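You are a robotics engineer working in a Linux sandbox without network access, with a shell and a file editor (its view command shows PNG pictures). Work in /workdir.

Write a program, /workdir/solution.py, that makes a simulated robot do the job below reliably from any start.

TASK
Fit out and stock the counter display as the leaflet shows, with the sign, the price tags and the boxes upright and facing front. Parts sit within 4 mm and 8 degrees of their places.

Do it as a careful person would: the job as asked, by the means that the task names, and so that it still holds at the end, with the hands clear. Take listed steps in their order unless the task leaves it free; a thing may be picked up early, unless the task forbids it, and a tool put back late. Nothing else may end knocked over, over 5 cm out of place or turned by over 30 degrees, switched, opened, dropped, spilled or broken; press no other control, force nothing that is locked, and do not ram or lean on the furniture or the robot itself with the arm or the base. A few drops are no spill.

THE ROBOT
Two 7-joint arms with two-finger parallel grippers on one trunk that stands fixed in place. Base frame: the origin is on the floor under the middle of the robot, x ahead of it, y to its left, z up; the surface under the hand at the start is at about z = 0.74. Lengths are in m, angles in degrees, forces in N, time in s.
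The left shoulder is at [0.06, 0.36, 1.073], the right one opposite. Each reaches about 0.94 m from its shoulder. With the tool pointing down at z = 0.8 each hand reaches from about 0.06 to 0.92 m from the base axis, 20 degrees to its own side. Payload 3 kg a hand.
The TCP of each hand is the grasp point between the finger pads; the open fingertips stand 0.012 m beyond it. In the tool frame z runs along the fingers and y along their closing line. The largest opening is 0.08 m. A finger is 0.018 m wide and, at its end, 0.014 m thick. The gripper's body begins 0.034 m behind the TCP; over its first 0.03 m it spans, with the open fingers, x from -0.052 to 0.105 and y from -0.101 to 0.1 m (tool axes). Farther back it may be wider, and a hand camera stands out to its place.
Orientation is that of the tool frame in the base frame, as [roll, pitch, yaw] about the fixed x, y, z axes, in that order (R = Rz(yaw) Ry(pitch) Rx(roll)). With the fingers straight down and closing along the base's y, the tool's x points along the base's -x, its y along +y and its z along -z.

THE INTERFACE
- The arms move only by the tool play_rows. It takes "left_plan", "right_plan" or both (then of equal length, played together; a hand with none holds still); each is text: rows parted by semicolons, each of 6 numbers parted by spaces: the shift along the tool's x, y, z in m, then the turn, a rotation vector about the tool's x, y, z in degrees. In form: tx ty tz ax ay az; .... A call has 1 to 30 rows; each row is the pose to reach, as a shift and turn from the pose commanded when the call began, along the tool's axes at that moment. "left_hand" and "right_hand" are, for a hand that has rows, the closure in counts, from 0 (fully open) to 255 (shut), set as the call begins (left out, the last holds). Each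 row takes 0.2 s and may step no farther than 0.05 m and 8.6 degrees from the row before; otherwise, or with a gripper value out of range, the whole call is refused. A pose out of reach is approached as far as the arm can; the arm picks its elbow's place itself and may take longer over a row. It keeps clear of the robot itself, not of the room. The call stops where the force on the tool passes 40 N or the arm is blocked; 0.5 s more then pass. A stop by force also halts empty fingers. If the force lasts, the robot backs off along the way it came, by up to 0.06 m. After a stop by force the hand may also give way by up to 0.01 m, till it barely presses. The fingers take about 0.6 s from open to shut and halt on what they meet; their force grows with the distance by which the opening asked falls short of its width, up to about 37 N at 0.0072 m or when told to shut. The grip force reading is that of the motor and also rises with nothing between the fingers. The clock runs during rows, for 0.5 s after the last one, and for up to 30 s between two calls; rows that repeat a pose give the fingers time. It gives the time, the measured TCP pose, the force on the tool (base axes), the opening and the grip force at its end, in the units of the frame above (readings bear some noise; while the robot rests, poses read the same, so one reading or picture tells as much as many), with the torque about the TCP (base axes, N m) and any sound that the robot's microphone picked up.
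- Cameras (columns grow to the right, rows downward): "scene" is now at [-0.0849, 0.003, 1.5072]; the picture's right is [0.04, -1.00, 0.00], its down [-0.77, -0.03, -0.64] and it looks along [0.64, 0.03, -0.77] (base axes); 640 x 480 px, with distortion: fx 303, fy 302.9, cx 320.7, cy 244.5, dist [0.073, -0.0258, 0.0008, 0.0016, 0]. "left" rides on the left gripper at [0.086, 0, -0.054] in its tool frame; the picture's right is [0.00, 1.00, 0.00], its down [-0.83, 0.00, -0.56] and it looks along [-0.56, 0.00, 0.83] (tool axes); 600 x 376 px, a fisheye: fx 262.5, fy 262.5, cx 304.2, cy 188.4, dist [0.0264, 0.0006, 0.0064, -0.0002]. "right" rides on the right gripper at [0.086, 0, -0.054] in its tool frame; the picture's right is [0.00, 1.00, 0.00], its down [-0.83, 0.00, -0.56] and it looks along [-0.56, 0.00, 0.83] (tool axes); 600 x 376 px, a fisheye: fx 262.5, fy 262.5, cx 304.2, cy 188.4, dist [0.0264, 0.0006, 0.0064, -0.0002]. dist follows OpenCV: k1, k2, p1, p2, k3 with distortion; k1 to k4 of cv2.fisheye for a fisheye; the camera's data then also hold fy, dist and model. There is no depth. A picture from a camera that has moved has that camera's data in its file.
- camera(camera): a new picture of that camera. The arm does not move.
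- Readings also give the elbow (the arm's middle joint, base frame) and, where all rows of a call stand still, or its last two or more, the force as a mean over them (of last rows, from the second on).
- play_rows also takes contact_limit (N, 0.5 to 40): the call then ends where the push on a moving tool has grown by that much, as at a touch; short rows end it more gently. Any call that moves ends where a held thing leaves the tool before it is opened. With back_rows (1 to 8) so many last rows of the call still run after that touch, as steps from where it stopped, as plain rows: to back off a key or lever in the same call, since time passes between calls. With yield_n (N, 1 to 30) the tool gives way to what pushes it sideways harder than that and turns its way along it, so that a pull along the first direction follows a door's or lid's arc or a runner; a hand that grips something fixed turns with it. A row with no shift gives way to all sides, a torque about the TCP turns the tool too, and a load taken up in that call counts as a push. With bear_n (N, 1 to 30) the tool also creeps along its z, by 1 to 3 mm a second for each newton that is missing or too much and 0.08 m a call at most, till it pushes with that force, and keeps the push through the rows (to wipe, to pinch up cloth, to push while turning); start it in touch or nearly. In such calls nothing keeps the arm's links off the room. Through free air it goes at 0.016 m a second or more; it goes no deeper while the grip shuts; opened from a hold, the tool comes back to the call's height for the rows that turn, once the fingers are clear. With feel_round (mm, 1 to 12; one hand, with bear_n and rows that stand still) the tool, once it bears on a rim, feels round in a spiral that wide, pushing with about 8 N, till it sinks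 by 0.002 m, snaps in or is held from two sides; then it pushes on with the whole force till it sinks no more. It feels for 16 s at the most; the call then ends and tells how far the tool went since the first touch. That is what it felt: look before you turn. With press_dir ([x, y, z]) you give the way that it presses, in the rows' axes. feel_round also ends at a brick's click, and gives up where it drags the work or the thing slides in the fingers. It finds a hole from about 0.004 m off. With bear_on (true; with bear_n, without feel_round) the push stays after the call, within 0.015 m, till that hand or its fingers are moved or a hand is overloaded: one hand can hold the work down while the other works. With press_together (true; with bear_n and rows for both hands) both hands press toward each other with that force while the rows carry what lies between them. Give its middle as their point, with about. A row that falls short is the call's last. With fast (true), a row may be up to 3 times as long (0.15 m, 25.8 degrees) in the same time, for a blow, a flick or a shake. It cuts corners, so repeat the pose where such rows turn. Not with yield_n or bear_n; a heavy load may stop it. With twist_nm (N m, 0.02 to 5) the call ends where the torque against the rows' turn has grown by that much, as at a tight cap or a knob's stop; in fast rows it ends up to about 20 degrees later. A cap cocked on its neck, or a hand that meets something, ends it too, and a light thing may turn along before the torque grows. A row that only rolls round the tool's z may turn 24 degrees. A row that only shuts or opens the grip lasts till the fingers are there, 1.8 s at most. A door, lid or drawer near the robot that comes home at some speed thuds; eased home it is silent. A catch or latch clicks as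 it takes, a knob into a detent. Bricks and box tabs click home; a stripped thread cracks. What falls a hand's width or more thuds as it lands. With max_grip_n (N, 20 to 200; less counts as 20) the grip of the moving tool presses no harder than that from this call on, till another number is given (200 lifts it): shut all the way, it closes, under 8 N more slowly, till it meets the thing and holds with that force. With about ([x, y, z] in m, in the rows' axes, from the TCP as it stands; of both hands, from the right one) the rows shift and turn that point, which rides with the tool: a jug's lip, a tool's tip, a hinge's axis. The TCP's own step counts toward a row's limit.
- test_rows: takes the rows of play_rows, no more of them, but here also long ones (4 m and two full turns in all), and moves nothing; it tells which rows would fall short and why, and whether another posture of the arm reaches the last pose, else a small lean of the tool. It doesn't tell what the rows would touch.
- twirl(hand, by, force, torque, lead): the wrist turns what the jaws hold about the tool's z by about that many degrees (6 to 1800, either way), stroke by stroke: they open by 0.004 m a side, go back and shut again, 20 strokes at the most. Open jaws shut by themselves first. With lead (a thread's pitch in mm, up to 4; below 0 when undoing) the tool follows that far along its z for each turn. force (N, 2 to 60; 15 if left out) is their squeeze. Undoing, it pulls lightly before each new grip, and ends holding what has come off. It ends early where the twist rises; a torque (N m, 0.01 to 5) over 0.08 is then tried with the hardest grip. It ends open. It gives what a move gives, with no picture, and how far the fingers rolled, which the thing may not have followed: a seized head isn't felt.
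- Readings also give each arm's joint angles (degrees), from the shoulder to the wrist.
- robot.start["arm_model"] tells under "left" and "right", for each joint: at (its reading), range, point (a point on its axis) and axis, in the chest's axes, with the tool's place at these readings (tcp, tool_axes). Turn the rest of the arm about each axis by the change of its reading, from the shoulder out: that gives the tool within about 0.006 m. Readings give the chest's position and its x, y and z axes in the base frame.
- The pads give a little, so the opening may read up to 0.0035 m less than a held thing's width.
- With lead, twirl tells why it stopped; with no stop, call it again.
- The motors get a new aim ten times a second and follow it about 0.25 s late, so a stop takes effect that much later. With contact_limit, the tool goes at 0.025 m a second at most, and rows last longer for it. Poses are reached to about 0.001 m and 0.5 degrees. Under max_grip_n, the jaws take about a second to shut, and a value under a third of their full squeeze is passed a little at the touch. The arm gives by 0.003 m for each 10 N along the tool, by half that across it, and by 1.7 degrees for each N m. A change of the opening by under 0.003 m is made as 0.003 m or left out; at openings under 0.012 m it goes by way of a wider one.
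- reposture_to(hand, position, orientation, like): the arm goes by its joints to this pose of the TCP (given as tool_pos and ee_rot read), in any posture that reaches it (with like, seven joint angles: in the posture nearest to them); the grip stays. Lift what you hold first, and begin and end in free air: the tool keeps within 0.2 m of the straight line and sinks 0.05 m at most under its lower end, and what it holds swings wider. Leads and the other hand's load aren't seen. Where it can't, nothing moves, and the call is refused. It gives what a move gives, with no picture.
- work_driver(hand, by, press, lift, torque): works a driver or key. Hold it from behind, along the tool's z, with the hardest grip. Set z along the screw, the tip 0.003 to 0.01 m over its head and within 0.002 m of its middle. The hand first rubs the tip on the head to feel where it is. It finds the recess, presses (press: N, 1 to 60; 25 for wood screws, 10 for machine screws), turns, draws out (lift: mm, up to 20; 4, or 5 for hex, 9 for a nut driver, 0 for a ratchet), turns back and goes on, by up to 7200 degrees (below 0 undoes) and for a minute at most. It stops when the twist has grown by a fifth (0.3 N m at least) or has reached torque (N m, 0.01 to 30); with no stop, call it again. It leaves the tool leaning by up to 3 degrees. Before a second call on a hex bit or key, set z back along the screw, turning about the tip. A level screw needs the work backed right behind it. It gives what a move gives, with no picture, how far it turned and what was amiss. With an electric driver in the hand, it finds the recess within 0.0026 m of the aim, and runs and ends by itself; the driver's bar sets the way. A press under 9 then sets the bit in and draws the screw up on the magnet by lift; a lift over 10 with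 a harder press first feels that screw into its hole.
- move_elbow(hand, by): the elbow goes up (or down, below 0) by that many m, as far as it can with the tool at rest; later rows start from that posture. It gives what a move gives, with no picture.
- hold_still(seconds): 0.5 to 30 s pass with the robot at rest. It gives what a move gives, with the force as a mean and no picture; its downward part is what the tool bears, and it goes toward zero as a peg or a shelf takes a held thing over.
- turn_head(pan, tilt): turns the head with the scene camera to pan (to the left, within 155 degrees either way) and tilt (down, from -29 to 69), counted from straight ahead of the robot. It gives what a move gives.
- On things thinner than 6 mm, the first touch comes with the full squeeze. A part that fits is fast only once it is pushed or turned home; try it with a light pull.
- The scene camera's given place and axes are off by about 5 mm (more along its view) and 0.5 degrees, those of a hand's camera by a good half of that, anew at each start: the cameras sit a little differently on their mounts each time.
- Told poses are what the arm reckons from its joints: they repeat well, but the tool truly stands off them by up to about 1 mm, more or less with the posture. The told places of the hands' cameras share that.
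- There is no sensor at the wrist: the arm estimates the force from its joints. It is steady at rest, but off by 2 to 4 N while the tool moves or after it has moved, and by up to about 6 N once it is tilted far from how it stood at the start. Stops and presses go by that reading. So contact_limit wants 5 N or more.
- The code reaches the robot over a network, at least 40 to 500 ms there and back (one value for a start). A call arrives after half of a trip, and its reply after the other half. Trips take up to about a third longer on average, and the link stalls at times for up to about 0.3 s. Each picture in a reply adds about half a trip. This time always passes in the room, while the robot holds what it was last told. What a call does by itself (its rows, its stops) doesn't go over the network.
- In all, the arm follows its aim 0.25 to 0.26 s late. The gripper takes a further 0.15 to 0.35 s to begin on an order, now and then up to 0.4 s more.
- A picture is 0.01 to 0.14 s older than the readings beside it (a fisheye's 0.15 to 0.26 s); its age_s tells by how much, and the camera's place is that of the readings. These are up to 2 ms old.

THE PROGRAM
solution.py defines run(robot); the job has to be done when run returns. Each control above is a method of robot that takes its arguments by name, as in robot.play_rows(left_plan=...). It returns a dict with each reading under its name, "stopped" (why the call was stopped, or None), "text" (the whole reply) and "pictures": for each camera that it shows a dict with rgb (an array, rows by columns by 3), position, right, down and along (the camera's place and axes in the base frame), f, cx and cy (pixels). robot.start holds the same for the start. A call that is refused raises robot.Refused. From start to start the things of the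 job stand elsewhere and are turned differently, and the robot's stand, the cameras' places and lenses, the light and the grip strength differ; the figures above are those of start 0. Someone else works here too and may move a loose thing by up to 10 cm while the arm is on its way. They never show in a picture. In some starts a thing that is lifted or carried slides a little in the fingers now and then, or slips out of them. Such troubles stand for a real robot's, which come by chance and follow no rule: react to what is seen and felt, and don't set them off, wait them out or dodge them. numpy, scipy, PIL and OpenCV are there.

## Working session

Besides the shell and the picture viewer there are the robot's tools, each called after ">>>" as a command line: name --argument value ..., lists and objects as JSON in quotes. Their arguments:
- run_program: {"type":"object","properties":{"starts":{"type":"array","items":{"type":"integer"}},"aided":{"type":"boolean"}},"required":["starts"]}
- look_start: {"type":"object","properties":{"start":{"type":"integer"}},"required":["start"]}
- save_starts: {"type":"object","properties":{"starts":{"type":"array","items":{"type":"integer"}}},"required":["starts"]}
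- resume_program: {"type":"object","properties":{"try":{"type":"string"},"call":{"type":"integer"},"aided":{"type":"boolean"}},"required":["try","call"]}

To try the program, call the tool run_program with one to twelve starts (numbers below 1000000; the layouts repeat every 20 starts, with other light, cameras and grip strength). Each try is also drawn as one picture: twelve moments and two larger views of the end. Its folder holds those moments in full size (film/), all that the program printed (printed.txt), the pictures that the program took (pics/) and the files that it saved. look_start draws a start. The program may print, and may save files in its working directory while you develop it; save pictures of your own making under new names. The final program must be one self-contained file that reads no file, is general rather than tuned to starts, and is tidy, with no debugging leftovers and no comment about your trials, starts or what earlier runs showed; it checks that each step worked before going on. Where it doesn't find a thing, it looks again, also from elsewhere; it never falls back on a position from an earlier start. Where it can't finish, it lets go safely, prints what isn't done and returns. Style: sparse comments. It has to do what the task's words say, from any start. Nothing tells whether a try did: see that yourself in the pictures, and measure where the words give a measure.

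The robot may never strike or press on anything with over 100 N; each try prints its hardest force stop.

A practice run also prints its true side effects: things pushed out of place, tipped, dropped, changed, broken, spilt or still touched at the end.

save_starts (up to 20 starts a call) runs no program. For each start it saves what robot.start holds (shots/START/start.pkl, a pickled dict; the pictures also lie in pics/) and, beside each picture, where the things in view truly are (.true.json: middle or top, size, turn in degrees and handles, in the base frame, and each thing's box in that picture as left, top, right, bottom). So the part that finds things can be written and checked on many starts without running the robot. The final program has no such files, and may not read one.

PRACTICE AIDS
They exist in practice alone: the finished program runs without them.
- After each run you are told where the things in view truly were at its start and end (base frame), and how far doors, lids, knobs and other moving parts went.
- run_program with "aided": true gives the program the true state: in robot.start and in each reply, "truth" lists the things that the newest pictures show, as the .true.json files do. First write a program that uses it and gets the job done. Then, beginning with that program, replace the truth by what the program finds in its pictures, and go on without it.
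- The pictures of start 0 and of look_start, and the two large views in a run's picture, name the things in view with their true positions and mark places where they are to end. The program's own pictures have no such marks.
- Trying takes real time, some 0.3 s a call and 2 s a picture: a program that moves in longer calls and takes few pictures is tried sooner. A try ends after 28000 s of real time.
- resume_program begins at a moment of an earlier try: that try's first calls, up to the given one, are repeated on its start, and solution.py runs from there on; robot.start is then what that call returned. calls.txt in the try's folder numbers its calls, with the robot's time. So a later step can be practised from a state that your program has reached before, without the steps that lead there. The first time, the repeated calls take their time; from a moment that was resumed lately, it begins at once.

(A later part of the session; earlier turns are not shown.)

```bash
cd /workdir && cat src/p2_vision.py
```

```text
# ---------------------------------------------------------------- pictures

def ramp(x, zero, one):
    return np.clip((x - zero) / (one - zero), 0, 1)


def white_point(rgb):
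    """The colour of the bright grey surfaces in a picture."""
    px = rgb[::3, ::3].reshape(-1, 3).astype(float)
    px = px[(px.max(1) > 60) & (px.max(1) < 245)]
    tint = np.ones(3)
    for limit in (0.35, 0.2, 0.12):
        q = px / tint
        grey = px[1 - q.min(1) / q.max(1) < limit]
        if len(grey) < 50:
            return np.full(3, 170.0)
        grey = grey[grey.sum(1) >= np.median(grey.sum(1))]
        tint = np.median(grey / grey.mean(1, keepdims=True), 0)
    return tint * np.percentile(grey.mean(1), 70)


# Hue from and to in degrees, and the saturations at which the colour begins and is sure.
HUES = {'red': (-15, 20, 0.25, 0.42), 'orange': (27, 41.5, 0.72, 0.85), 'yellow': (41, 60, 0.3, 0.45),
        'green': (72, 165, 0.22, 0.38), 'blue': (200, 245, 0.25, 0.42), 'wood': (22, 40, 0.18, 0.32)}


class View:
    """A picture with its camera."""

    def __init__(self, picture, mount=np.eye(4), white=None, hand=None, opening=None):
        self.hand, self.opening = hand, opening
        u, _, v = np.linalg.svd(np.array([picture['right'], picture['down'], picture['along']], float).T)
        self.told = frame(picture['position'], u @ v)
        self.pose, self.tool = self.told @ mount, self.told @ inv(CAMERA)
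        self.focal = np.array([picture['f'], picture.get('fy', picture['f'])])
        self.centre = np.array([picture['cx'], picture['cy']])
        self.dist = np.array(picture['dist'], float)
        self.fisheye = picture['model'] == 'fisheye'
        self.white = white_point(picture['rgb']) if white is None else white
        self.rgb = cv2.GaussianBlur((picture['rgb'] / self.white).astype(np.float32), (0, 0), 0.6)
        self.hsv = cv2.cvtColor(self.rgb, cv2.COLOR_RGB2HSV)
        self.colours = {}
        self.usable = np.zeros(self.rgb.shape[:2], np.uint8)
        self.usable[3:-3, 3:-3] = 1
        if self.fisheye:
            rows, cols = np.indices(self.usable.shape)
            self.usable[np.hypot(cols - self.centre[0], rows - self.centre[1]) > 1.06 * self.focal[0]] = 0
        self.in_frame = self.usable.copy()
        if hand:
            self.cover(placed(self.tool, fingers(opening) + PALM))

    @property
    def eye(self):
        return self.pose[:3, 3]

    def project(self, P):
        q = (P - self.eye) @ self.pose[:3, :3]
        k = self.dist
        if self.fisheye:
            r = np.hypot(q[..., 0], q[..., 1]) + 1e-12
            t = np.arctan2(r, q[..., 2])
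            xy = q[..., :2] * (t * np.polyval([*k[::-1], 1], np.minimum(t * t, 2.5)) / r)[..., None]
        else:
            x, y = np.moveaxis(q[..., :2] / np.maximum(q[..., 2:], 1e-3), -1, 0)
            r2 = np.minimum(x * x + y * y, 2.5)
            grow = np.polyval([k[4], k[1], k[0], 1], r2)
            xy = np.stack([x * grow + 2 * k[2] * x * y + k[3] * (r2 + 2 * x * x),
                           y * grow + 2 * k[3] * x * y + k[2] * (r2 + 2 * y * y)], -1)
        return xy * self.focal + self.centre

    def cover(self, solids, margin=2.5 * MM):
        """Marks the pixels that these solids fill as unusable."""
        corners = np.array(list(product((-1, 0, 1), repeat=3)))
        for s in solids:
            size = s.half + margin
            pieces = int(size.max() / 0.008) + 1
            along = np.eye(3)[size.argmax()] * size / pieces
            for k in range(1 - pieces, pieces, 2):
                uv = self.project(apply(s.pose, corners * (size - along * (pieces - 1)) + k * along))
                cv2.fillConvexPoly(self.usable, cv2.convexHull(uv.clip(-2000, 2000).round().astype(np.int32)), 0)

    def sample(self, image, uv):
        return map_coordinates(image, [uv[..., 1], uv[..., 0]], order=1)

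    def shows(self, P, solids=(), mask=None):
        mask = np.float32(self.usable if mask is None else mask)
        return (self.sample(mask, self.project(P)) > 0.99) & ~hidden(P, self.eye, solids)

    def colour(self, name):
        """How surely each pixel has this colour, from 0 to 1."""
        if name not in self.colours:
            self.colours[name] = self.classify(name)
        return self.colours[name]

    def classify(self, name):
        hue, sat, value = np.moveaxis(self.hsv, -1, 0)
        if name == 'dark':
            return ramp(value / (cv2.morphologyEx(value, cv2.MORPH_CLOSE, np.ones((21, 21))) + 0.02), 0.75, 0.5)
        if name in ('white', 'silver'):
            return np.maximum(ramp(sat, 0.27, 0.15) * ramp(value, 0.25, 0.4), self.colour('blue'))
        first, last, faint, strong = HUES[name]
        hue = (hue + 60) % 360 - 60
        found = ramp(hue, first - 2, first + 2) * ramp(hue, last + 2, last - 2) * ramp(sat, faint, strong)
        if name == 'wood':
            found = found * ramp(sat, 0.88, 0.78)
        return found * ramp(value, 0.08, 0.16)


def hidden(P, eye, solids):
    """Which of the points lie behind one of the solids."""
    out = np.zeros(len(P), bool)
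    for s in solids:
        back = inv(s.pose)
        p, half = apply(back, P), s.half - 0.4 * MM
        d = apply(back, eye) - p + 1e-12
        a, b = (-half - p) / d, (half - p) / d
        enter, leave = np.minimum(a, b).max(1).clip(0, 1), np.maximum(a, b).min(1).clip(0, 1)
        hit = enter < leave
        if s.round:
            t = np.clip(-(p * d)[:, 1:].sum(1) / (d * d)[:, 1:].sum(1), enter, leave)
            hit &= norm((p + t[:, None] * d)[:, 1:], axis=1) < half[1]
        out |= hit
    return out


# ---------------------------------------------------------------- fitting models to edges

def outline(solid, eye, creases=()):
    """Points on a solid's outline and on its creases along these axes, with their tangents and outward normals."""
    e, half, axes = apply(inv(solid.pose), eye), solid.half, np.eye(3)
    step = max(norm(np.maximum(abs(e) - half, 0)) / 70, 0.7 * MM)
    parts = []

    def line(middle, axis, normal):
        n = max(int(2 * half[axis] / step), 2)
        along = np.linspace(-1, 1, n) * max(half[axis] - 0.6 * step, 0.2 * half[axis])
        parts.append([middle + np.outer(along, axes[axis]), np.tile(axes[axis], (n, 1)), np.tile(normal, (n, 1))])

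    def radial(angle):
        return np.stack([0 * angle, np.cos(angle), np.sin(angle)], -1)

    if solid.round:
        facing, span = np.arctan2(e[2], e[1]), np.arccos(min(half[1] / norm(e[1:]), 1))
        out = radial(np.arange(-np.pi, np.pi, step / half[1]))
        for s in (-1, 1):
            line(half[1] * radial(facing + s * span), 0, radial(facing + s * span))
            rim = s * (half[0] - BEVEL) * axes[0] + (half[1] - BEVEL) * out
            outward, endward = ((e - rim) * out).sum(1), s * (e - rim)[:, 0]
            normal = unit(abs(endward)[:, None] * out + abs(outward)[:, None] * s * axes[0])
            parts.append([x[outward * endward < 0] for x in (rim + BEVEL * normal, np.cross(axes[0], out), normal)])
    else:
        for a, sb, sc in product(range(3), (-1, 1), (-1, 1)):
            b, c = (a + 1) % 3, (a + 2) % 3
            faces = int(sb * e[b] > half[b]) + int(sc * e[c] > half[c])
            normal = sb * axes[b] + sc * axes[c]
            if faces == 1 or (faces == 2 and a in creases):
                line(normal * half, a, normal)
    if not parts:
        return np.zeros((3, 0, 3))
    P, tangent, normal = (np.concatenate(x) for x in zip(*parts))
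    return apply(solid.pose, P), tangent @ solid.pose[:3, :3].T, normal @ solid.pose[:3, :3].T


# Model points; the pixels they move outward per metre; the pixels to the edge found; its weight.
Edges = namedtuple('Edges', 'P slope miss weight')


def find_edges(view, solids, blockers, reach, style, creases=(), mask=None):
    """Seeks the solids' outline within reach pixels. The style is 'dark', 'light' or the solids' colour."""
    P, tangent, normal = (np.concatenate(x) for x in zip(*[outline(s, view.eye, creases) for s in solids]))
    # A white plate's top may merge with what lies behind it, but never with the duller faces under it.
    lit = (style == 'white') & (normal[:, 2] > 0.5) & (P[:, 2] < view.eye[2] - 0.05)
    normal[lit, 2] = 0
    uv = view.project(P)
    jac = np.stack([(view.project(P + 1e-5 * a) - uv) / 1e-5 for a in np.eye(3)], -1)
    along = np.einsum('nij,nj->ni', jac, tangent)
    across = unit(along)[:, ::-1] * [1, -1]
    slope = np.einsum('ni,nij->nj', across, jac)
    side = np.where((slope * normal).sum(1, keepdims=True) < 0, -1, 1)
    keep = view.shows(P, blockers, mask) & (norm(along, axis=1) > 0.3 * norm(slope, axis=1))
    P, uv, lit, across, slope = P[keep], uv[keep], lit[keep], (across * side)[keep], (slope * side)[keep]
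    if not len(P):
        return Edges(P, slope, np.zeros(0), np.zeros(0))

    s = np.arange(-reach - 1.5, reach + 1.51, 0.25)
    probes = uv[:, None] + s[:, None] * across[:, None]
    r, g, b = (gaussian_filter1d(view.sample(view.rgb[..., c], probes), 2, order=1) * 4 for c in range(3))
    light, trust = (r + g + b) / 3, np.ones(r.shape)
    if style in ('dark', 'light'):
        strength = light if style == 'dark' else abs(light)
    else:
        strength = np.sqrt((r - g) ** 2 + ((r + g) / 2 - b) ** 2 + (0.6 * light) ** 2)
        trust = ramp(gaussian_filter1d(view.sample(view.colour(style), probes), 5, order=1) * 4, 0.08, 0.02)
        trust[lit] *= light[lit] < 0
    left, mid, right = strength[:, 4:-6], strength[:, 5:-5], strength[:, 6:-4]
    peaks = np.where((mid >= left) & (mid > right), mid * trust[:, 5:-5], 0)
    best = np.arange(len(P)), (peaks * np.exp(-0.5 * (s[5:-5] / reach) ** 2)).argmax(1)
    bend = np.minimum(left[best] - 2 * mid[best] + right[best], -1e-9)
    miss = s[5:-5][best[1]] + 0.25 * np.clip(0.5 * (left[best] - right[best]) / bend, -1, 1)
    return Edges(P, slope, miss, ramp(peaks[best], 0.015, 0.06))


def leverage(edges, T):
    """How the edge points move in the picture with a small shift and turn of frame T."""
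    return np.c_[edges.slope @ T[:3, :3], np.cross(edges.P - T[:3, 3], edges.slope) @ T[:3, :3]]


def robust_step(J, miss, weight, sigma, drift, scale):
    """A Gauss-Newton step that heeds the prior, from which the values have drifted so far."""
    step = np.zeros(len(sigma))
    for width in (3 * scale, 1.5 * scale, scale, scale):
        w = weight / (1 + ((miss - J @ step) / width) ** 2) ** 2 / 1.5 ** 2
        H = J.T @ (J * w[:, None]) + np.diag(sigma ** -2.0)
        step = np.linalg.solve(H, J.T @ (w * miss) - drift / sigma ** 2)
    return step


def spread(x, y, z, roll, pitch, yaw):
    return np.maximum([x * MM, y * MM, z * MM, roll * DEG, pitch * DEG, yaw * DEG], 1e-6)


# The pose; the share of the visible outline that met an edge; how many points did; that share at the ends.
Fit = namedtuple('Fit', 'pose support count ends')


def fit_pose(edges_at, start, sigma, reaches):
    pose, sigma, fringe = start, np.r_[sigma, 0.4], 0.0
    for reach in reaches:
        edges = edges_at(pose, reach)
        J = np.c_[leverage(edges, pose), np.ones(len(edges.P))]
        drift = np.r_[offset(start, pose), 0]
        step = robust_step(J, edges.miss, edges.weight, sigma, drift, reach / 2.5)
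        pose, fringe = pose @ nudge(step), step[6]
    met = (abs(edges.miss - J @ step) < 1.0) & (edges.weight > 0.3)
    ends = abs(unit(edges.slope) @ pose[:3, 0]) > 0.4
    return Fit(pose, met.sum() / max(len(met), 1), met.sum(), (met[ends].sum() + 1) / (ends.sum() + 1))


def join(edge_sets):
    return Edges(*(np.concatenate(x) for x in zip(*edge_sets)))


def fit_thing(views, thing, blockers, sigma, reaches=(5, 4, 3, 2, 2)):
    creases = {BOX: (0, 1, 2), TAGS['white']: (0,)}.get(thing.kind, ())

    def edges_at(pose, reach):
        solid = thing.solid._replace(pose=pose)
        return join([find_edges(v, [solid], blockers, reach, thing.kind.colour, creases) for v in views])
    return fit_pose(edges_at, thing.pose, sigma, reaches)


def refit(views, thing, blockers, sigma, starts=(shift(-6 * MM), shift(6 * MM))):
    """The best of the fits from the thing's pose and from the other starts, which are given in its frame."""
    fits = [fit_thing(views, Thing(thing.kind, thing.pose @ T), blockers, sigma) for T in (np.eye(4), *starts)]
    return max(fits, key=lambda fit: fit.support + 0.01 * (fit is fits[0]))


def display_edges(view, pose, blockers, reach):
    blockers = placed(pose, DISPLAY) + blockers
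    return join([find_edges(view, placed(pose, HOLDERS + BASE), blockers, reach, 'dark'),
                 find_edges(view, placed(pose, TIERS + WALLS), blockers, reach, 'light')])


def fit_display(view, pose, blockers, focus):
    """The display's pose in this picture, judged mostly by its edges near the point focus."""
    def edges_at(T, reach):
        edges = display_edges(view, T, blockers, reach)
        return edges._replace(weight=edges.weight * (1 + 5 * ramp(norm(edges.P - focus, axis=1), 0.09, 0.04)))
    return fit_pose(edges_at, pose, spread(1.5, 1.5, 0.4, 0, 0, 0.2), (5, 3, 2, 1.5))


def calibrate(views, pose, blockers):
    """Fits the display's pose and the hand cameras' mounts to the display's and the finger pads' edges."""
    sigma = np.r_[spread(30, 30, 0.2, 0, 0, 5), np.tile(spread(2.5, 2.5, 4, 0.3, 0.3, 0.3), 2),
                  np.full(3 * len(views), 0.5 * MM), 0.4]
    x = np.zeros(len(sigma))
    for reach in (10, 7, 5, 3, 2, 1.5, 1.5):
        rows, found = [], []
        for n, view in enumerate(views):
            m, own = 6 + 6 * HANDS.index(view.hand), 18 + 3 * n
            view.pose = frame(x[own:own + 3]) @ view.told @ nudge(x[m:m + 6])
            seen = display_edges(view, pose @ nudge(x), blockers, reach)
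            tips = placed(frame(x[own:own + 3]) @ view.tool, pads(view.opening))
            tips = find_edges(view, tips, [], 1.5 * reach, 'dark', mask=view.in_frame)
            edges, k = join([seen, tips._replace(weight=tips.weight * (reach < 6))]), len(seen.P)
            J = np.zeros((len(edges.P), len(x)))
            J[:, m:m + 6], J[:, -1] = -leverage(edges, view.pose), 1
            J[:k, :6], J[:k, own:own + 3] = leverage(seen, pose @ nudge(x)), -seen.slope
            rows.append(J)
            found.append(edges)
        J, edges = np.concatenate(rows), join(found)
        step = robust_step(J, edges.miss, edges.weight, sigma, x, reach / 2.5)
        x[:-1] += step[:-1]
    met = (abs(edges.miss - J @ step) < 1.0) & (edges.weight > 0.3)
    mounts = {hand: nudge(x[6 + 6 * i:]) for i, hand in enumerate(HANDS)}
    return Fit(pose @ nudge(x), met.mean(), met.sum(), 1), mounts


# ---------------------------------------------------------------- prints and held things

def detail(image, blur):
    return cv2.GaussianBlur(image, (0, 0), blur) - cv2.GaussianBlur(image, (0, 0), 2.5 * blur)


def faces_backward(view, thing, blockers):
    """Whether the picture shows that the thing's printed front is on its +y side."""
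    a, b, c = np.array(thing.kind.half) / MM
    eye, along = apply(inv(thing.pose), view.eye), np.linspace(-0.7, 0.7, 40) * a
    heights = (0.55, 0.85) if thing.kind == BOX else (-0.2, 0.65)
    face = apply(thing.pose, grid(along, [np.sign(eye[1]) * b], np.linspace(*heights, 20) * c))
    if abs(eye[1]) - b * MM < (0.25 if thing.kind == BOX else 0.15) * norm(eye) or view.shows(face, blockers).mean() < 0.9:
        return False

    def colours(P):
        return [view.sample(view.rgb[..., k], view.project(P)).reshape(40, -1) + 0.03 for k in range(3)]

    red, green, blue = colours(face)
    if thing.kind == BOX:
        top = colours(apply(thing.pose, grid(along, np.linspace(-0.8, 0.8, 9) * b, [c])))
        printed = ramp(np.median(green / red) / np.median(top[1] / top[0]), 1.02, 1.15)
    else:
        printed = ramp(abs(detail(np.log(red + green + (3 if thing.kind == SIGN else 1) * blue), 0.8)).mean(), 0.013, 0.022)
    return printed == (eye[1] > 0)


def fit_held_plate(view, kind, grip, sigma):
    """Fits a plate that is seen edge-on between the fingers; its sides tell only its sideways place."""
    hand, side = placed(view.tool, fingers(view.opening) + PALM), view.tool[:3, 1]

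    def edges_at(T, reach):
        edges = find_edges(view, [Thing(kind, T @ inv(grip)).solid], hand, reach, kind.colour, mask=view.in_frame)
        across = abs(unit(edges.slope) @ side) > 0.7
        slope = np.where(across[:, None], np.outer(edges.slope @ side, side), edges.slope)
        return edges._replace(slope=slope, weight=edges.weight * np.where(across, 0.3, 1))
    return inv(fit_pose(edges_at, view.tool, sigma, (14, 9, 5, 3, 2)).pose @ inv(grip)) @ view.tool


def slide(before, after, kind, grip):
    """How a held box or roll has moved in the tool's frame between two pictures, and how well its print matched."""
    a, b, c = np.array(kind.half) / MM
    ends = grid((-a, a), *[np.arange(-0.8 * b, 0.8 * b, 1.2)] * 2)
    top = grid(np.arange(3 - a, a - 3, 1.2), np.arange(-0.65 * b, 0.65 * b, 1.2), [c])
    if kind.form == 'roll':
        top[:, 2] = np.sqrt(top[:, 2] ** 2 - top[:, 1] ** 2)
    held = Thing(kind, inv(grip) @ turn('x', np.arctan2(grip[1, 2], -grip[2, 2]) / DEG))
    P = apply(held.pose, np.r_[ends[norm(ends[:, 1:], axis=1) < 0.8 * b * MM], top])
    P = P[before.shows(apply(before.tool, P), placed(before.tool, [held.solid])) & (P[:, 0] > -0.015)]

    def print_at(view, blur, Q):
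        red, green, blue = np.moveaxis(view.rgb.clip(0.03, 1.1), -1, 0)
        layers = np.log(red + green + blue), 3 * (red - green) / (red + green + blue)
        uv = view.project(apply(view.tool, Q))
        return np.concatenate([view.sample(np.tanh(4 * detail(layer, blur)), uv) for layer in layers], -1)

    best = np.array([0, 4, 0])
    for blur, count, size in ((6, 2500, 1), (4, 1000, 0.6), (3, 400, 0.25), (1.5, 300, 0.1), (1.5, 200, 0.03)):
        interest = abs(print_at(before, blur, P)).reshape(2, -1).sum(0) + 0.05
        Q = P[RANDOM.choice(len(P), 400, p=interest / interest.sum())]
        X = np.r_[[best, 0 * best], best + RANDOM.normal(size=(count, 3)) * size * [5, 7, 5]]
        moves = np.array([nudge([x * MM, 0, z * MM, 0, pitch * DEG, 0]) for x, z, pitch in X])
        match = unit(print_at(after, blur, Q @ moves[:, :3, :3].transpose(0, 2, 1) + moves[:, None, :3, 3]))
        match = match @ unit(print_at(before, blur, Q))
        k = (match - 0.01 * norm(X, axis=1)).argmax()
        best = X[k]
    return moves[k], match[k]


# ---------------------------------------------------------------- searching by colour

def sweep(view, probes, centre, extent, cell, yaws):
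    """Scores level poses about centre by probes of (image, points that should be lit in it); best first."""
    n = int(extent / cell)
    pad = int(max(norm(points[:, :2], axis=1).max() for _, points in probes) / cell) + 1
    ticks = np.arange(-n - pad, n + pad + 1) * cell
    x, y = np.meshgrid(centre[0] + ticks, centre[1] + ticks, indexing='ij')
    score, pixels = np.ones((len(yaws), 2 * n + 1, 2 * n + 1), np.float32), {}
    for image, points in probes:
        image, layers = np.float32(np.where(view.usable, image, 0.3)), {}
        for z in set(points[:, 2]):
            if z not in pixels:
                pixels[z] = view.project(np.dstack([x, y, np.full(x.shape, centre[2] + z)])).astype(np.float32)
            layers[z] = cv2.remap(image, pixels[z], None, cv2.INTER_LINEAR, borderValue=0.3)
        for plane, yaw in zip(score, yaws):
            cells = np.round(apply(turn('z', yaw), points)[:, :2] / cell).astype(int) + pad
            total = np.zeros_like(plane)
            for (i, j), z in zip(cells, points[:, 2]):
                total += layers[z][i:i + 2 * n + 1, j:j + 2 * n + 1]
            plane *= total / len(points)
    score = np.array([cv2.GaussianBlur(plane, (0, 0), 0.7) for plane in score])
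    best, which, found = score.max(0), score.argmax(0), []
    x, y = x[pad:-pad, pad:-pad], y[pad:-pad, pad:-pad]
    length = norm(probes[0][1][:, :2], axis=1).max()
    while len(found) < 8 and best.max() > 0.15:
        p = np.unravel_index(best.argmax(), best.shape)
        pose = shift(x[p], y[p], centre[2]) @ turn('z', yaws[which[p]])
        found.append((best[p], pose))
        local = abs(np.dstack([x - x[p], y - y[p]]) @ pose[:2, :2])
        best[(local[..., 0] < 1.7 * length) & (local[..., 1] < 0.035)] = 0
    return found


def grid(xs, ys, zs):
    return np.array(list(product(xs, ys, zs)), float) * MM


def both(values):
    return [s * v for v in values for s in (-1, 1)]


def spot_display(view, near=None):
    """Likely poses of the display, from its dark holders on light tiers."""
    dark = view.colour('dark')
    bars = [apply(s.pose, np.outer(np.linspace(-0.8, 0.8, 7), s.half * (s.half == s.half.max())) + s.half * [0, 0, 0.6])
            for s in HOLDERS]
    floors = [grid(both([25, 70, 120, 170, 205]), [y - 45, y - 25, y + 25, y + 45], [z]) for y, z in (LOWER, UPPER)]
    probes = [(dark, np.concatenate(bars).round(4)), (view.colour('white') * (1 - dark), np.concatenate(floors))]
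    if near is None:
        return sweep(view, probes, (0.65, 0, TABLE), 0.45, 4 * MM, np.arange(0, 360, 3))
    return sweep(view, probes, near[:3, 3], 0.05, 2 * MM, heading(near) + np.arange(-6, 6.1, 1))


def colour_probes(view, kind, gap):
    """What a thing of this kind should look like, gap mm inside and outside its outline."""
    a, b, c = np.array(kind.half) / MM
    own, along = view.colour(kind.colour), np.linspace(gap - a, a - gap, 9)
    if kind.form == 'plate':
        face = grid(along, [0], [c - 1.5 * gap, c / 2, 0])
        around = np.r_[grid(both([a + gap]), [0], [0, c / 2, c - gap]), grid(along[1::2], [0], [c + 3 * gap])]
        if kind in (SIGN, DIVIDER):
            return [(own, face), (1 - own, around)]
        wood = np.maximum(view.colour('wood'), view.colour('orange'))
        rim = np.r_[grid(along, [0], [c]), grid(both([a - 1.5]), [0], [0, c / 2])]
        board = grid(along[::2], both([16]), [-c])
        return [(cv2.dilate(own, np.ones((2, 2))), rim), (1 - wood, face), (wood, around[:6]), (np.maximum(wood, 0.4), np.r_[around[6:], board])]
    if kind.form == 'box':
        around = np.r_[grid(along[::2], both([b + 12]), [c]), grid(both([a + 2 * gap]), [-12, 0, 12], [c])]
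        return [(own, grid(along, [gap - b, 0, b - gap], [c])), (1 - 0.7 * own, around)]
    inside = grid(both([15, 45, 75, a - gap] if kind == SILVER else [60, 75, a - gap]), [gap + 2 - b, 0, b - gap - 2], [8])
    around = np.r_[grid(along[::2], both([b + gap + 3]), [0]), grid(both([a + 2 * gap]), [-10, 0, 10], [18])]
    return [(own, inside), (1 - own, around)]


def footing(kind):
    """Height of a thing's middle in the rack or on a tray."""
    return TABLE + kind.half[2] + (10 * MM if kind.form == 'plate' else 3.8 * MM)


def spot(view, kind, centre, extent, cell):
    """Likely poses of things of this kind that stand at the height of centre, best first."""
    return sweep(view, colour_probes(view, kind, 1.5 * cell / MM), centre, extent, cell, np.arange(0, 180, 3))


def holder(thing):
    """The slotted holder round a standing plate's foot."""
    a, _, c = np.array(thing.kind.half) / MM
    return placed(thing.pose, [block(-a - 5, a + 5, -5.7, 5.7, -c - 1, (30 if thing.kind == SIGN else 15) - c)])


def spot_leaflet(view):
    """The leaflet on its stand: a leaning printed sheet, brighter than what lies behind it."""
    value = view.hsv[..., 2]
    busy = ramp(cv2.blur(abs(value - cv2.blur(value, (3, 3))), (5, 5)), 0.006, 0.016)
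    paper = ramp(cv2.dilate(value, np.ones((3, 3))), 0.75, 0.95) * view.colour('white')
    sheet = grid(np.linspace(-190, 190, 9), [0], np.linspace(-120, 120, 7))
    rim, around = (np.r_[grid(np.linspace(-200, 200, 9), [0], [149 + k]), grid(both([210 + k]), [0], [0, 60, 120])]
                   for k in (-10, 22))
    probes = [(image, apply(LEAFLET.pose, P).round(3)) for image, P in ((busy, sheet), (paper, rim), (1 - busy, around))]
    return sweep(view, probes, (0.85, 0, TABLE), 0.8, 6 * MM, np.arange(-135, -44, 3))
```

```bash
cd /workdir && cat src/p3_plan.py src/p4_body.py
```

```text
# ---------------------------------------------------------------- reach and clearance

RULED_OUT = 40


class Arm:
    """One arm's kinematics, with the elbow kept up."""

    def __init__(self, start, hand):
        model = start['arm_model'][hand]
        chest = frame(start['chest position'], np.array(start['chest axes']).T)
        self.points = apply(chest, model['point'])
        self.axes = unit(np.array(model['axis']) @ chest[:3, :3].T)
        self.home = chest @ frame(model['tcp'], np.array(model['tool_axes']).T)
        self.zero = np.array(model['at']) * DEG
        self.low, self.high = (np.array(model['range']) + [6, -6]).T * DEG
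        self.low[3] = 36 * DEG
        self.low[2] = self.high[2] = 0
        self.neighbour = apply(chest, start['arm_model'][other(hand)]['point'][0])

    def forward(self, q):
        T, points, axes = np.tile(np.eye(4), (len(q), 1, 1)), [], []
        for point, axis, angle in zip(self.points, self.axes, (q - self.zero).T):
            points.append(T[:, :3, :3] @ point + T[:, :3, 3])
            axes.append(T[:, :3, :3] @ axis)
            joint = np.tile(np.eye(4), (len(q), 1, 1))
            joint[:, :3, :3] = Rotation.from_rotvec(np.outer(angle, axis)).as_matrix()
            joint[:, :3, 3] = point - joint[:, :3, :3] @ point
            T = T @ joint
        return T @ self.home, np.stack(points, 1), np.stack(axes, 1)

    def bearings(self, T):
        """The direction from the shoulder to the wrist, and the tool's twist from it."""
        wrist = T[:, :3, 3] - 0.207 * T[:, :3, 2] - self.points[0]
        bearing, M = np.arctan2(wrist[:, 1], wrist[:, 0]), T @ DOWN
        return bearing, np.arctan2(M[:, 1, 0] - M[:, 0, 1], M[:, 0, 0] + M[:, 1, 1]) - bearing

    def solve(self, T):
        """Joint angles that come nearest to each pose, and by how much they miss it."""
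        (bearing, twist), (_, twist0) = self.bearings(T), self.bearings(self.home[None])
        q = np.tile(np.array([0, 25, 0, 100, 0, 55, 0]) * DEG, (len(T), 1))
        q[:, 0] = self.axes[0, 2] * bearing
        middle = (self.low[6] + self.high[6]) / 2
        q[:, 6] = (self.zero[6] + self.axes[6, 2] * (twist - twist0) - middle + np.pi) % (2 * np.pi) - np.pi + middle
        q = q.clip(self.low, self.high)
        for _ in range(16):
            at, points, axes = self.forward(q)
            swing = Rotation.from_matrix(T[:, :3, :3] @ at[:, :3, :3].transpose(0, 2, 1)).as_rotvec()
            error = np.c_[T[:, :3, 3] - at[:, :3, 3], swing]
            J = np.concatenate([np.cross(axes, at[:, None, :3, 3] - points), axes], 2)
            free = np.ones(q.shape)
            for _ in range(2):
                K = J * free[..., None]
                step = np.linalg.solve(K @ K.transpose(0, 2, 1) + 3e-4 * np.eye(7), K @ error[..., None])[..., 0]
                free[((q <= self.low) & (step <= 0)) | ((q >= self.high) & (step >= 0))] = 0
            q = (q + step / np.maximum(abs(step).max(1, keepdims=True) / 0.35, 1)).clip(self.low, self.high)
        return q, norm(error * [1, 1, 1, 0.2, 0.2, 0.2], axis=1)

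    def strain(self, T):
        """A cost for postures near the end of the arm's reach, the end of a joint's travel or the other arm."""
        q, miss = self.solve(T)
        room = np.minimum(q - self.low, self.high - q)[:, [1, 4, 5, 6]].min(1) / DEG
        cost = 3 * ramp(q[:, 3] / DEG, 65, 36) ** 2 + 3 * ramp(room, 20, 0) ** 2 + 3 * ramp(abs(q[:, 4]) / DEG, 40, 130)
        apart = np.min([norm((T[:, :3, 3] - back * T[:, :3, 2] - self.neighbour)[:, :2], axis=1) for back in (0, 0.2)], 0)
        cost += 3 * ramp(apart, 0.35, 0.27) + RULED_OUT * (apart < 0.27)
        cost += 7 * ramp(q[:, 3] / DEG, 45, 36) + ramp(q[:, 3] / DEG, 150, 168)
        return cost + (miss > 0.7 * MM) * (RULED_OUT + 300 * miss)


FAN = np.array([[0, np.cos(a), np.sin(a)] for a in np.arange(9, 180, 9) * DEG])


def clearance(poses, solids, obstacles):
    """For each pose, a lower bound of the gap between unrotated solids carried at it and the obstacles."""
    centres, halves = np.array([s.pose[:3, 3] for s in solids]), np.array([s.half for s in solids])
    size = (norm(centres, axis=1) + norm(halves, axis=1)).max()
    gap = np.full(len(poses), 0.1)
    for obstacle in obstacles:
        T = inv(obstacle.pose) @ poses
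        R = T[:, :3, :3]
        apart = abs(centres @ R.transpose(0, 2, 1) + T[:, None, :3, 3]) - halves @ abs(R).transpose(0, 2, 1)
        near = (apart - obstacle.half).max(2).min(1) < gap
        near &= norm(np.maximum(abs(T[:, :3, 3]) - obstacle.half, 0), axis=1) < size + gap
        if not near.any():
            continue
        T, R = T[near], R[near]
        own = R.transpose(0, 2, 1)
        fixed = np.r_[np.eye(3), FAN] if obstacle.round else np.eye(3)
        crossed = unit(np.cross(own[:, :, None], np.eye(3)).reshape(-1, 9, 3))
        n = np.concatenate([np.broadcast_to(fixed, (len(T), *fixed.shape)), own, crossed], 1)
        if obstacle.round:
            width = abs(n[..., 0]) * obstacle.half[0] + norm(n[..., 1:], axis=2) * obstacle.half[1]
        else:
            width = abs(n) @ obstacle.half
        width = width + (norm(n, axis=2) < 0.5)
        m = n @ R
        apart = abs(m @ centres.T + n @ T[:, :3, 3:]) - abs(m) @ halves.T - width[..., None]
        gap[near] = np.minimum(gap[near], apart.max(1).min(1))
    return gap


def raised(T, height):
    return shift(z=height) @ T


# ---------------------------------------------------------------- choosing grasps

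# pick and grip: the tool's pose in the thing's frame, taking and setting down; wide and slack: the
# openings for that; release: where the thing is let go, a roll perhaps just over its seat.
Grasp = namedtuple('Grasp', 'cost hand side thing pick grip release wide slack')


def grip_poses(along, height, side, lean, roll):
    spin = Rotation.from_euler('x', roll[:, None], degrees=True).as_matrix()
    T = np.tile(np.eye(4), (len(along), 1, 1))
    T[:, :3, :3] = spin @ Rotation.from_euler('y', lean[:, None], degrees=True).as_matrix()
    T[:, :3, 3] = (spin[:, :, 2] * height[:, None] + np.outer(along, [1, 0, 0])) * MM
    return T @ turn('z', side) @ DOWN


def grasp_bounds(kind, bold=False):
    """Limits in mm and degrees of: along, height, lean, roll, roll at the pick, drop, miss to the side."""
    a, _, c = np.array(kind.half) / MM
    if kind.form == 'roll':
        roll, drop, miss = (55, 24, 19) if bold else (45, 11, 9)
        return np.array([[13 - a, a - 13], [3, 6], [-45, 45], [-roll, roll], [-35, 35], [0, drop], [-miss, miss]])
    height = [c - 22, c - 8] if kind.form == 'plate' else [c - 9, c - 3]
    return np.array([[11 - a, a - 11], height, [-60, 60], [0, 0], [0, 0], [0, 0], [0, 0]])


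def lift_height(kind):
    """How far a thing must rise to be clear of its holder or cradle."""
    return (42 if kind == SIGN else 27) * MM


def tightness(gap, enough, least):
    """A cost that grows as a gap falls under enough mm, and rules it out under least."""
    gap = gap / MM
    return 4 * np.maximum((enough - gap) / (enough - least), 0) ** 1.5 + RULED_OUT * (gap < least)


def best_opening(tools, openings, obstacles, enough):
    """Of the openings, widest first, the one that leaves the fingers most room, with its cost."""
    costs = np.array([tightness(clearance(tools, fingers(w), obstacles), enough, -1) + 0.3 * k
                      for k, w in enumerate(openings)])
    return costs.min(0), openings[costs.argmin(0)]


def place_costs(arm, kind, goal, side, X, obstacles):
    along, height, lean, roll, _, drop, miss = X.T
    a, width, c = kind.half[0], 2 * kind.half[1], kind.half[2]
    grips = grip_poses(along, height, side, lean, roll)
    release = np.tile(goal, (len(X), 1, 1))
    release[:, :3, 3] += (np.outer(drop, [0, 0, 1]) + np.outer(miss, goal[:3, 1])) * MM
    tools, bare = release @ grips, grip_poses(along, height, side, lean, 0 * roll)
    end = inv(bare @ CAMERA) @ [a if side else -a, 0, c, 1]
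    cost = 2 * (along * MM / a) ** 2 + (lean / 30) ** 2 + abs(lean) / 30 + (roll / 40) ** 2 + abs(roll) / 80
    cost += (drop + abs(miss)) / 8 + 2 * ramp(drop, 11, 24) + 2 * ramp(abs(miss), 9, 19) + RULED_OUT * (abs(miss) > drop)
    cost += 0.1 * abs(height - grasp_bounds(kind)[1].mean())
    cost += 2.5 * ramp(np.arctan2(-end[:, 1], end[:, 2]) / DEG, 20, 36)
    cost += tightness(clearance(bare, PALM + WRIST, [Thing(kind, np.eye(4)).solid]), 12, 6)
    cost += tightness(clearance(tools, PALM + WRIST, obstacles), 14, 2.5)
    slacks = width + np.array([14, 9] if kind.form == 'plate' else [10, 6, 2.5]) * MM
    tight, slack = best_opening(tools, slacks, obstacles, 3)
    above = raised(tools, lift_height(kind) + 8 * MM)
    cost += tight + tightness(clearance(above, hand_solids(width), obstacles), 3, 0)
    return cost + np.maximum(arm.strain(tools), arm.strain(above)), grips, release, slack


def pick_costs(arm, thing, side, flip, X, obstacles):
    kind = thing.kind
    picks = turn('z', flip) @ grip_poses(X[:, 0], X[:, 1], side, X[:, 2], X[:, 4])
    tools = thing.pose @ picks
    wides = 2 * kind.half[1] + np.array([26, 16] if kind.form == 'plate' else [26, 16, 10, 6, 3]) * MM
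    cost, wide = best_opening(tools, wides, obstacles, 6)
    cost += tightness(clearance(tools, PALM + WRIST, obstacles), 14, 2.5) + abs(X[:, 4]) / 30
    cost += 2 * norm(tools[:, :2, 3] - arm.points[0, :2], axis=1)
    return cost + np.maximum(arm.strain(tools), arm.strain(raised(tools, lift_height(kind) + 8 * MM))), picks, wide


def search_grasps(arms, things, goal, obstacles, failed, bold):
    """Yields a grasp for each promising hand and side, improved by random search."""
    kind, effort = things[0].kind, 3 if bold else 1
    low, high = grasp_bounds(kind, bold).T
    flips = (0, 180) if kind.form == 'roll' or kind == DIVIDER else (0,)
    around = obstacles(things[0] if len(things) == 1 else None)
    seeds = []
    for (hand, arm), side in product(arms.items(), (0, 180)):
        near = [t for t in things if norm(t.pose[:3, 3] - arm.points[0]) < 1.05]
        if not near:
            continue
        X = RANDOM.uniform(low, high, (effort * (1200 if kind.form == 'roll' else 300), len(low)))
        X[:, 2:] *= RANDOM.choice([0, 1], X[:, 2:].shape, p=[0.35, 0.65])
        X[:, 5] = np.maximum(X[:, 5], abs(X[:, 6]))
        cost, options = place_costs(arm, kind, goal, side, X, around)[0], []
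        order = np.argsort(cost)[:40 * effort]
        for thing, flip in product(near, flips):
            total = cost[order] + pick_costs(arm, thing, side, flip, X[order], obstacles(thing))[0]
            options.append((total.min(), hand, side, thing, flip, X[order[np.argsort(total)[:4 * effort]]]))
        seeds.append(min(options, key=lambda s: s[0]))
    least = min([seed[0] for seed in seeds], default=0)
    for first, hand, side, thing, flip, X in seeds:
        if least < 5 and first > 1.5 * least + 2 + 3 * len(failed):
            continue
        for size in np.geomspace(0.12, 0.015, 3 + 2 * effort):
            mutants = np.repeat(X, 30, 0)
            mutants += RANDOM.normal(size=mutants.shape) * (RANDOM.random(mutants.shape) < 0.5) * size * (high - low)
            X = np.r_[X, mutants.clip(low, high)]
            cost, grips, release, slack = place_costs(arms[hand], kind, goal, side, X, around)
            more, picks, wide = pick_costs(arms[hand], thing, side, flip, X, obstacles(thing))
            order = np.argsort(cost + more)
            X, k = X[order[:4 * effort]], order[0]
        cost = cost[k] + more[k] + 3 * failed.count((hand, side))
        yield Grasp(cost, hand, side, thing, picks[k], grips[k], release[k], wide[k], slack[k])


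def choose_grasp(arms, things, goal, obstacles, failed=()):
    """The best way to take one of the things to goal, or None. obstacles(thing) lists all but that thing."""
    found = []
    for bold in (False, True):
        if not any(grasp.cost < 7 for grasp in found):
            found += search_grasps(arms, things, goal, obstacles, failed, bold)
    return min((grasp for grasp in found if grasp.cost < RULED_OUT), key=lambda grasp: grasp.cost, default=None)


# ---------------------------------------------------------------- moving and looking

class Setback(Exception):
    """A step went wrong; another attempt may still succeed."""


def twist(T):
    """The tool's turn about the vertical, in degrees from DOWN."""
    M = T @ DOWN
    return np.arctan2(M[1, 0] - M[0, 1], M[0, 0] + M[1, 1]) / DEG


def paced(path, stride, swing=7 * DEG):
    """Poses along a path, a stride or a swing apart at most, easing in and out."""
    steps = [offset(A, B) for A, B in zip(path, path[1:])]
    effort = np.cumsum([0] + [max(norm(d[:3]) / stride, norm(d[3:]) / swing) + 1e-9 for d in steps])
    if effort[-1] > 3 and stride > 0.01:
        shares = np.r_[0.3, 0.7, np.ones(int(np.ceil(effort[-1])) - 2), 0.7, 0.3]
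    else:
        shares = np.ones(int(np.ceil(effort[-1])))
    marks = np.interp(np.cumsum(shares) / shares.sum() * effort[-1], effort, np.arange(len(path)))
    return [path[k] @ nudge(steps[k] * (m - k)) for m, k in zip(marks, np.minimum(marks.astype(int), len(steps) - 1))]


class Body:
    """The robot's controls in terms of poses."""

    def __init__(self, robot):
        self.robot, self.reading = robot, robot.start
        self.arms = {hand: Arm(robot.start, hand) for hand in HANDS}
        self.mounts = {hand: np.eye(4) for hand in HANDS}
        self.biases = {hand: np.zeros(3) for hand in HANDS}
        self.whites = {}
        self.lenses = {hand: View(robot.start['pictures'][hand], hand=hand, opening=OPEN) for hand in HANDS}

    def call(self, control, **arguments):
        try:
            self.reading = {**self.reading, **getattr(self.robot, control)(**arguments)}
        except self.robot.Refused as refusal:
            raise Setback(f'{control} was refused ({refusal})')
        return self.reading

    def tool(self, hand):
        """The tool's pose, in agreement with the told place of its camera."""
        R = Rotation.from_euler('xyz', self.reading[hand + '_ee_rot'], degrees=True).as_matrix()
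        return frame(self.reading[hand + '_tool_pos'] + self.biases[hand], R)

    def opening(self, hand):
        return self.reading[hand + '_opening']

    def look(self, camera):
        picture = self.call('camera', camera=camera)['pictures'][camera]
        if camera == 'scene':
            return View(picture)
        view = View(picture, self.mounts[camera], self.whites.get(camera), camera, self.opening(camera))
        self.biases[camera] += 0.4 * (view.tool - self.tool(camera))[:3, 3].clip(-1.5 * MM, 1.5 * MM)
        return view

    def play(self, hand, poses, opening=None, rest=2, **options):
        """Goes through the poses and rests; tells why the move was stopped, or None."""
        poses = list(poses) + [poses[-1]] * rest
        if opening is not None:
            options[hand + '_hand'] = int(round(255 * np.clip(1 - opening / OPEN, 0, 1)))
        for chunk in np.array_split(poses, int(np.ceil(len(poses) / 22))):
            rows = [offset(self.tool(hand), T) / [1, 1, 1, DEG, DEG, DEG] for T in chunk]
            options[hand + '_plan'] = '; '.join(' '.join(f'{x:.5f}' for x in row) for row in rows)
            if self.call('play_rows', **options)['stopped']:
                return self.reading['stopped']
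            if differ(self.tool(hand), chunk[-1], 15, 5):
                return f'the {hand} arm fell short'
        return None

    def follow(self, hand, path, stride):
        stopped = self.play(hand, paced(path, stride))
        if stopped:
            raise Setback(stopped)

    def line(self, hand, *poses, stride=0.01):
        self.follow(hand, [self.tool(hand), *poses], stride)

    def settle(self, hand, pose):
        for _ in range(3):
            if not differ(self.tool(hand), pose, 0.35, 0.2):
                break
            self.line(hand, pose)

    def feel(self, hand, pose, limit, stride=2.5 * MM):
        """Creeps toward pose until a touch; tells how far short it stopped."""
        self.play(hand, paced([self.tool(hand), pose], stride), rest=1, contact_limit=limit)
        return norm(self.tool(hand)[:3, 3] - pose[:3, 3])

    def grip(self, hand, opening):
        self.play(hand, [self.tool(hand)], opening, rest=5)

    def reaches(self, hand, pose):
        return self.arms[hand].strain(pose[None])[0] < RULED_OUT

    def route(self, hand, goal, obstacles, load):
        """A path to goal by way of the joints, no higher than the obstacles ask."""
        arm, start, best = self.arms[hand], self.tool(hand), None
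        for height in (0, 0.9, 0.95, 1.0, 1.05, 1.1, 1.15, 1.2):
            ups = [raised(T, max(height - T[2, 3], 0)) for T in (start, goal)]
            stops = arm.solve(np.array([start, blend(start, ups[0], 0.5), *ups, blend(goal, ups[1], 0.5), goal]))[0]
            q = np.concatenate([np.linspace(a, b, int(abs(b - a).max() / (2 * DEG)) + 2) for a, b in zip(stops, stops[1:])])
            path = arm.forward(q)[0]
            gap = clearance(path, hand_solids(self.opening(hand)), obstacles)
            if load:
                gap = np.minimum(gap, clearance(path @ load.pose, [load._replace(pose=np.eye(4))], obstacles))
            gone = np.cumsum(np.r_[0, norm(np.diff(path[:, :3, 3], axis=0), axis=1)])
            wanted = np.minimum(np.minimum(gap[0] + 0.15 * gone, gap[-1] + 0.15 * (gone[-1] - gone)), 0.025)
            lack = (wanted - gap).max()
            if best is None or lack < best[0] - 1 * MM:
                best = lack, [start, *path[1:-1], goal], gap.min() - min(gap[0], gap[-1], 0)
            if lack < 2 * MM:
                break
        if best[2] < -1 * MM:
            raise Setback('there is no free way')
        return best[1]

    def travel(self, hand, goal, obstacles, load=None):
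        """Moves through free air, holding load (a solid in the tool's frame) if there is one."""
        self.follow(hand, self.route(hand, goal, obstacles, load), 0.042)

    def untwist(self, hand):
        """Brings a drifted elbow back up; call it in free air."""
        if abs(self.reading[hand + '_joint angles'][2]) > 25:
            like = self.arms[hand].solve(self.tool(hand)[None])[0][0] / DEG
            with suppress(Setback):
                self.call('reposture_to', hand=hand, position=list(self.reading[hand + '_tool_pos']),
                          orientation=list(self.reading[hand + '_ee_rot']), like=like.tolist())

    def vantages(self, hand, centre, points, distance, yaw, asides, obstacles, shun):
        """Tool poses from which the camera sees the points, preferably not from the eye shun, as (cost, pose)."""
        poses, costs = [], []
        for dyaw, tilt, slant, aside, far in product([0, 180] + both([25, 50, 90, 135]), (0, 15, -15, -30),
                                                     (23, 35), asides, (1, 1.3)):
            T = turn('z', yaw + dyaw) @ turn('y', tilt) @ DOWN
            ray = unit(np.array([-np.sin(slant * DEG), aside, np.cos(slant * DEG)]))
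            poses.append(shift(*centre) @ T @ shift(*(-far * distance * ray - CAMERA[:3, 3])))
            costs.append(abs(dyaw) / 60 + abs(tilt) / 20 + (slant - 23) / 20 + 3 * (far - 1) + 0.5 * asides.index(aside))
        poses = np.array(poses)
        costs = costs + self.arms[hand].strain(poses) + tightness(clearance(poses, hand_solids(OPEN), obstacles), 50, 20)
        if shun is not None:
            costs += 6 * ramp(norm((poses @ CAMERA)[:, :3, 3] - shun, axis=1), 0.12, 0.04)
        lens, found = self.lenses[hand], []
        for k in np.argsort(costs)[:40]:
            if costs[k] < min([RULED_OUT] + [cost for cost, _ in found]):
                lens.pose = poses[k] @ CAMERA
                found.append((costs[k] + 10 * (1 - lens.shows(points, obstacles).mean()), poses[k]))
        return found
```

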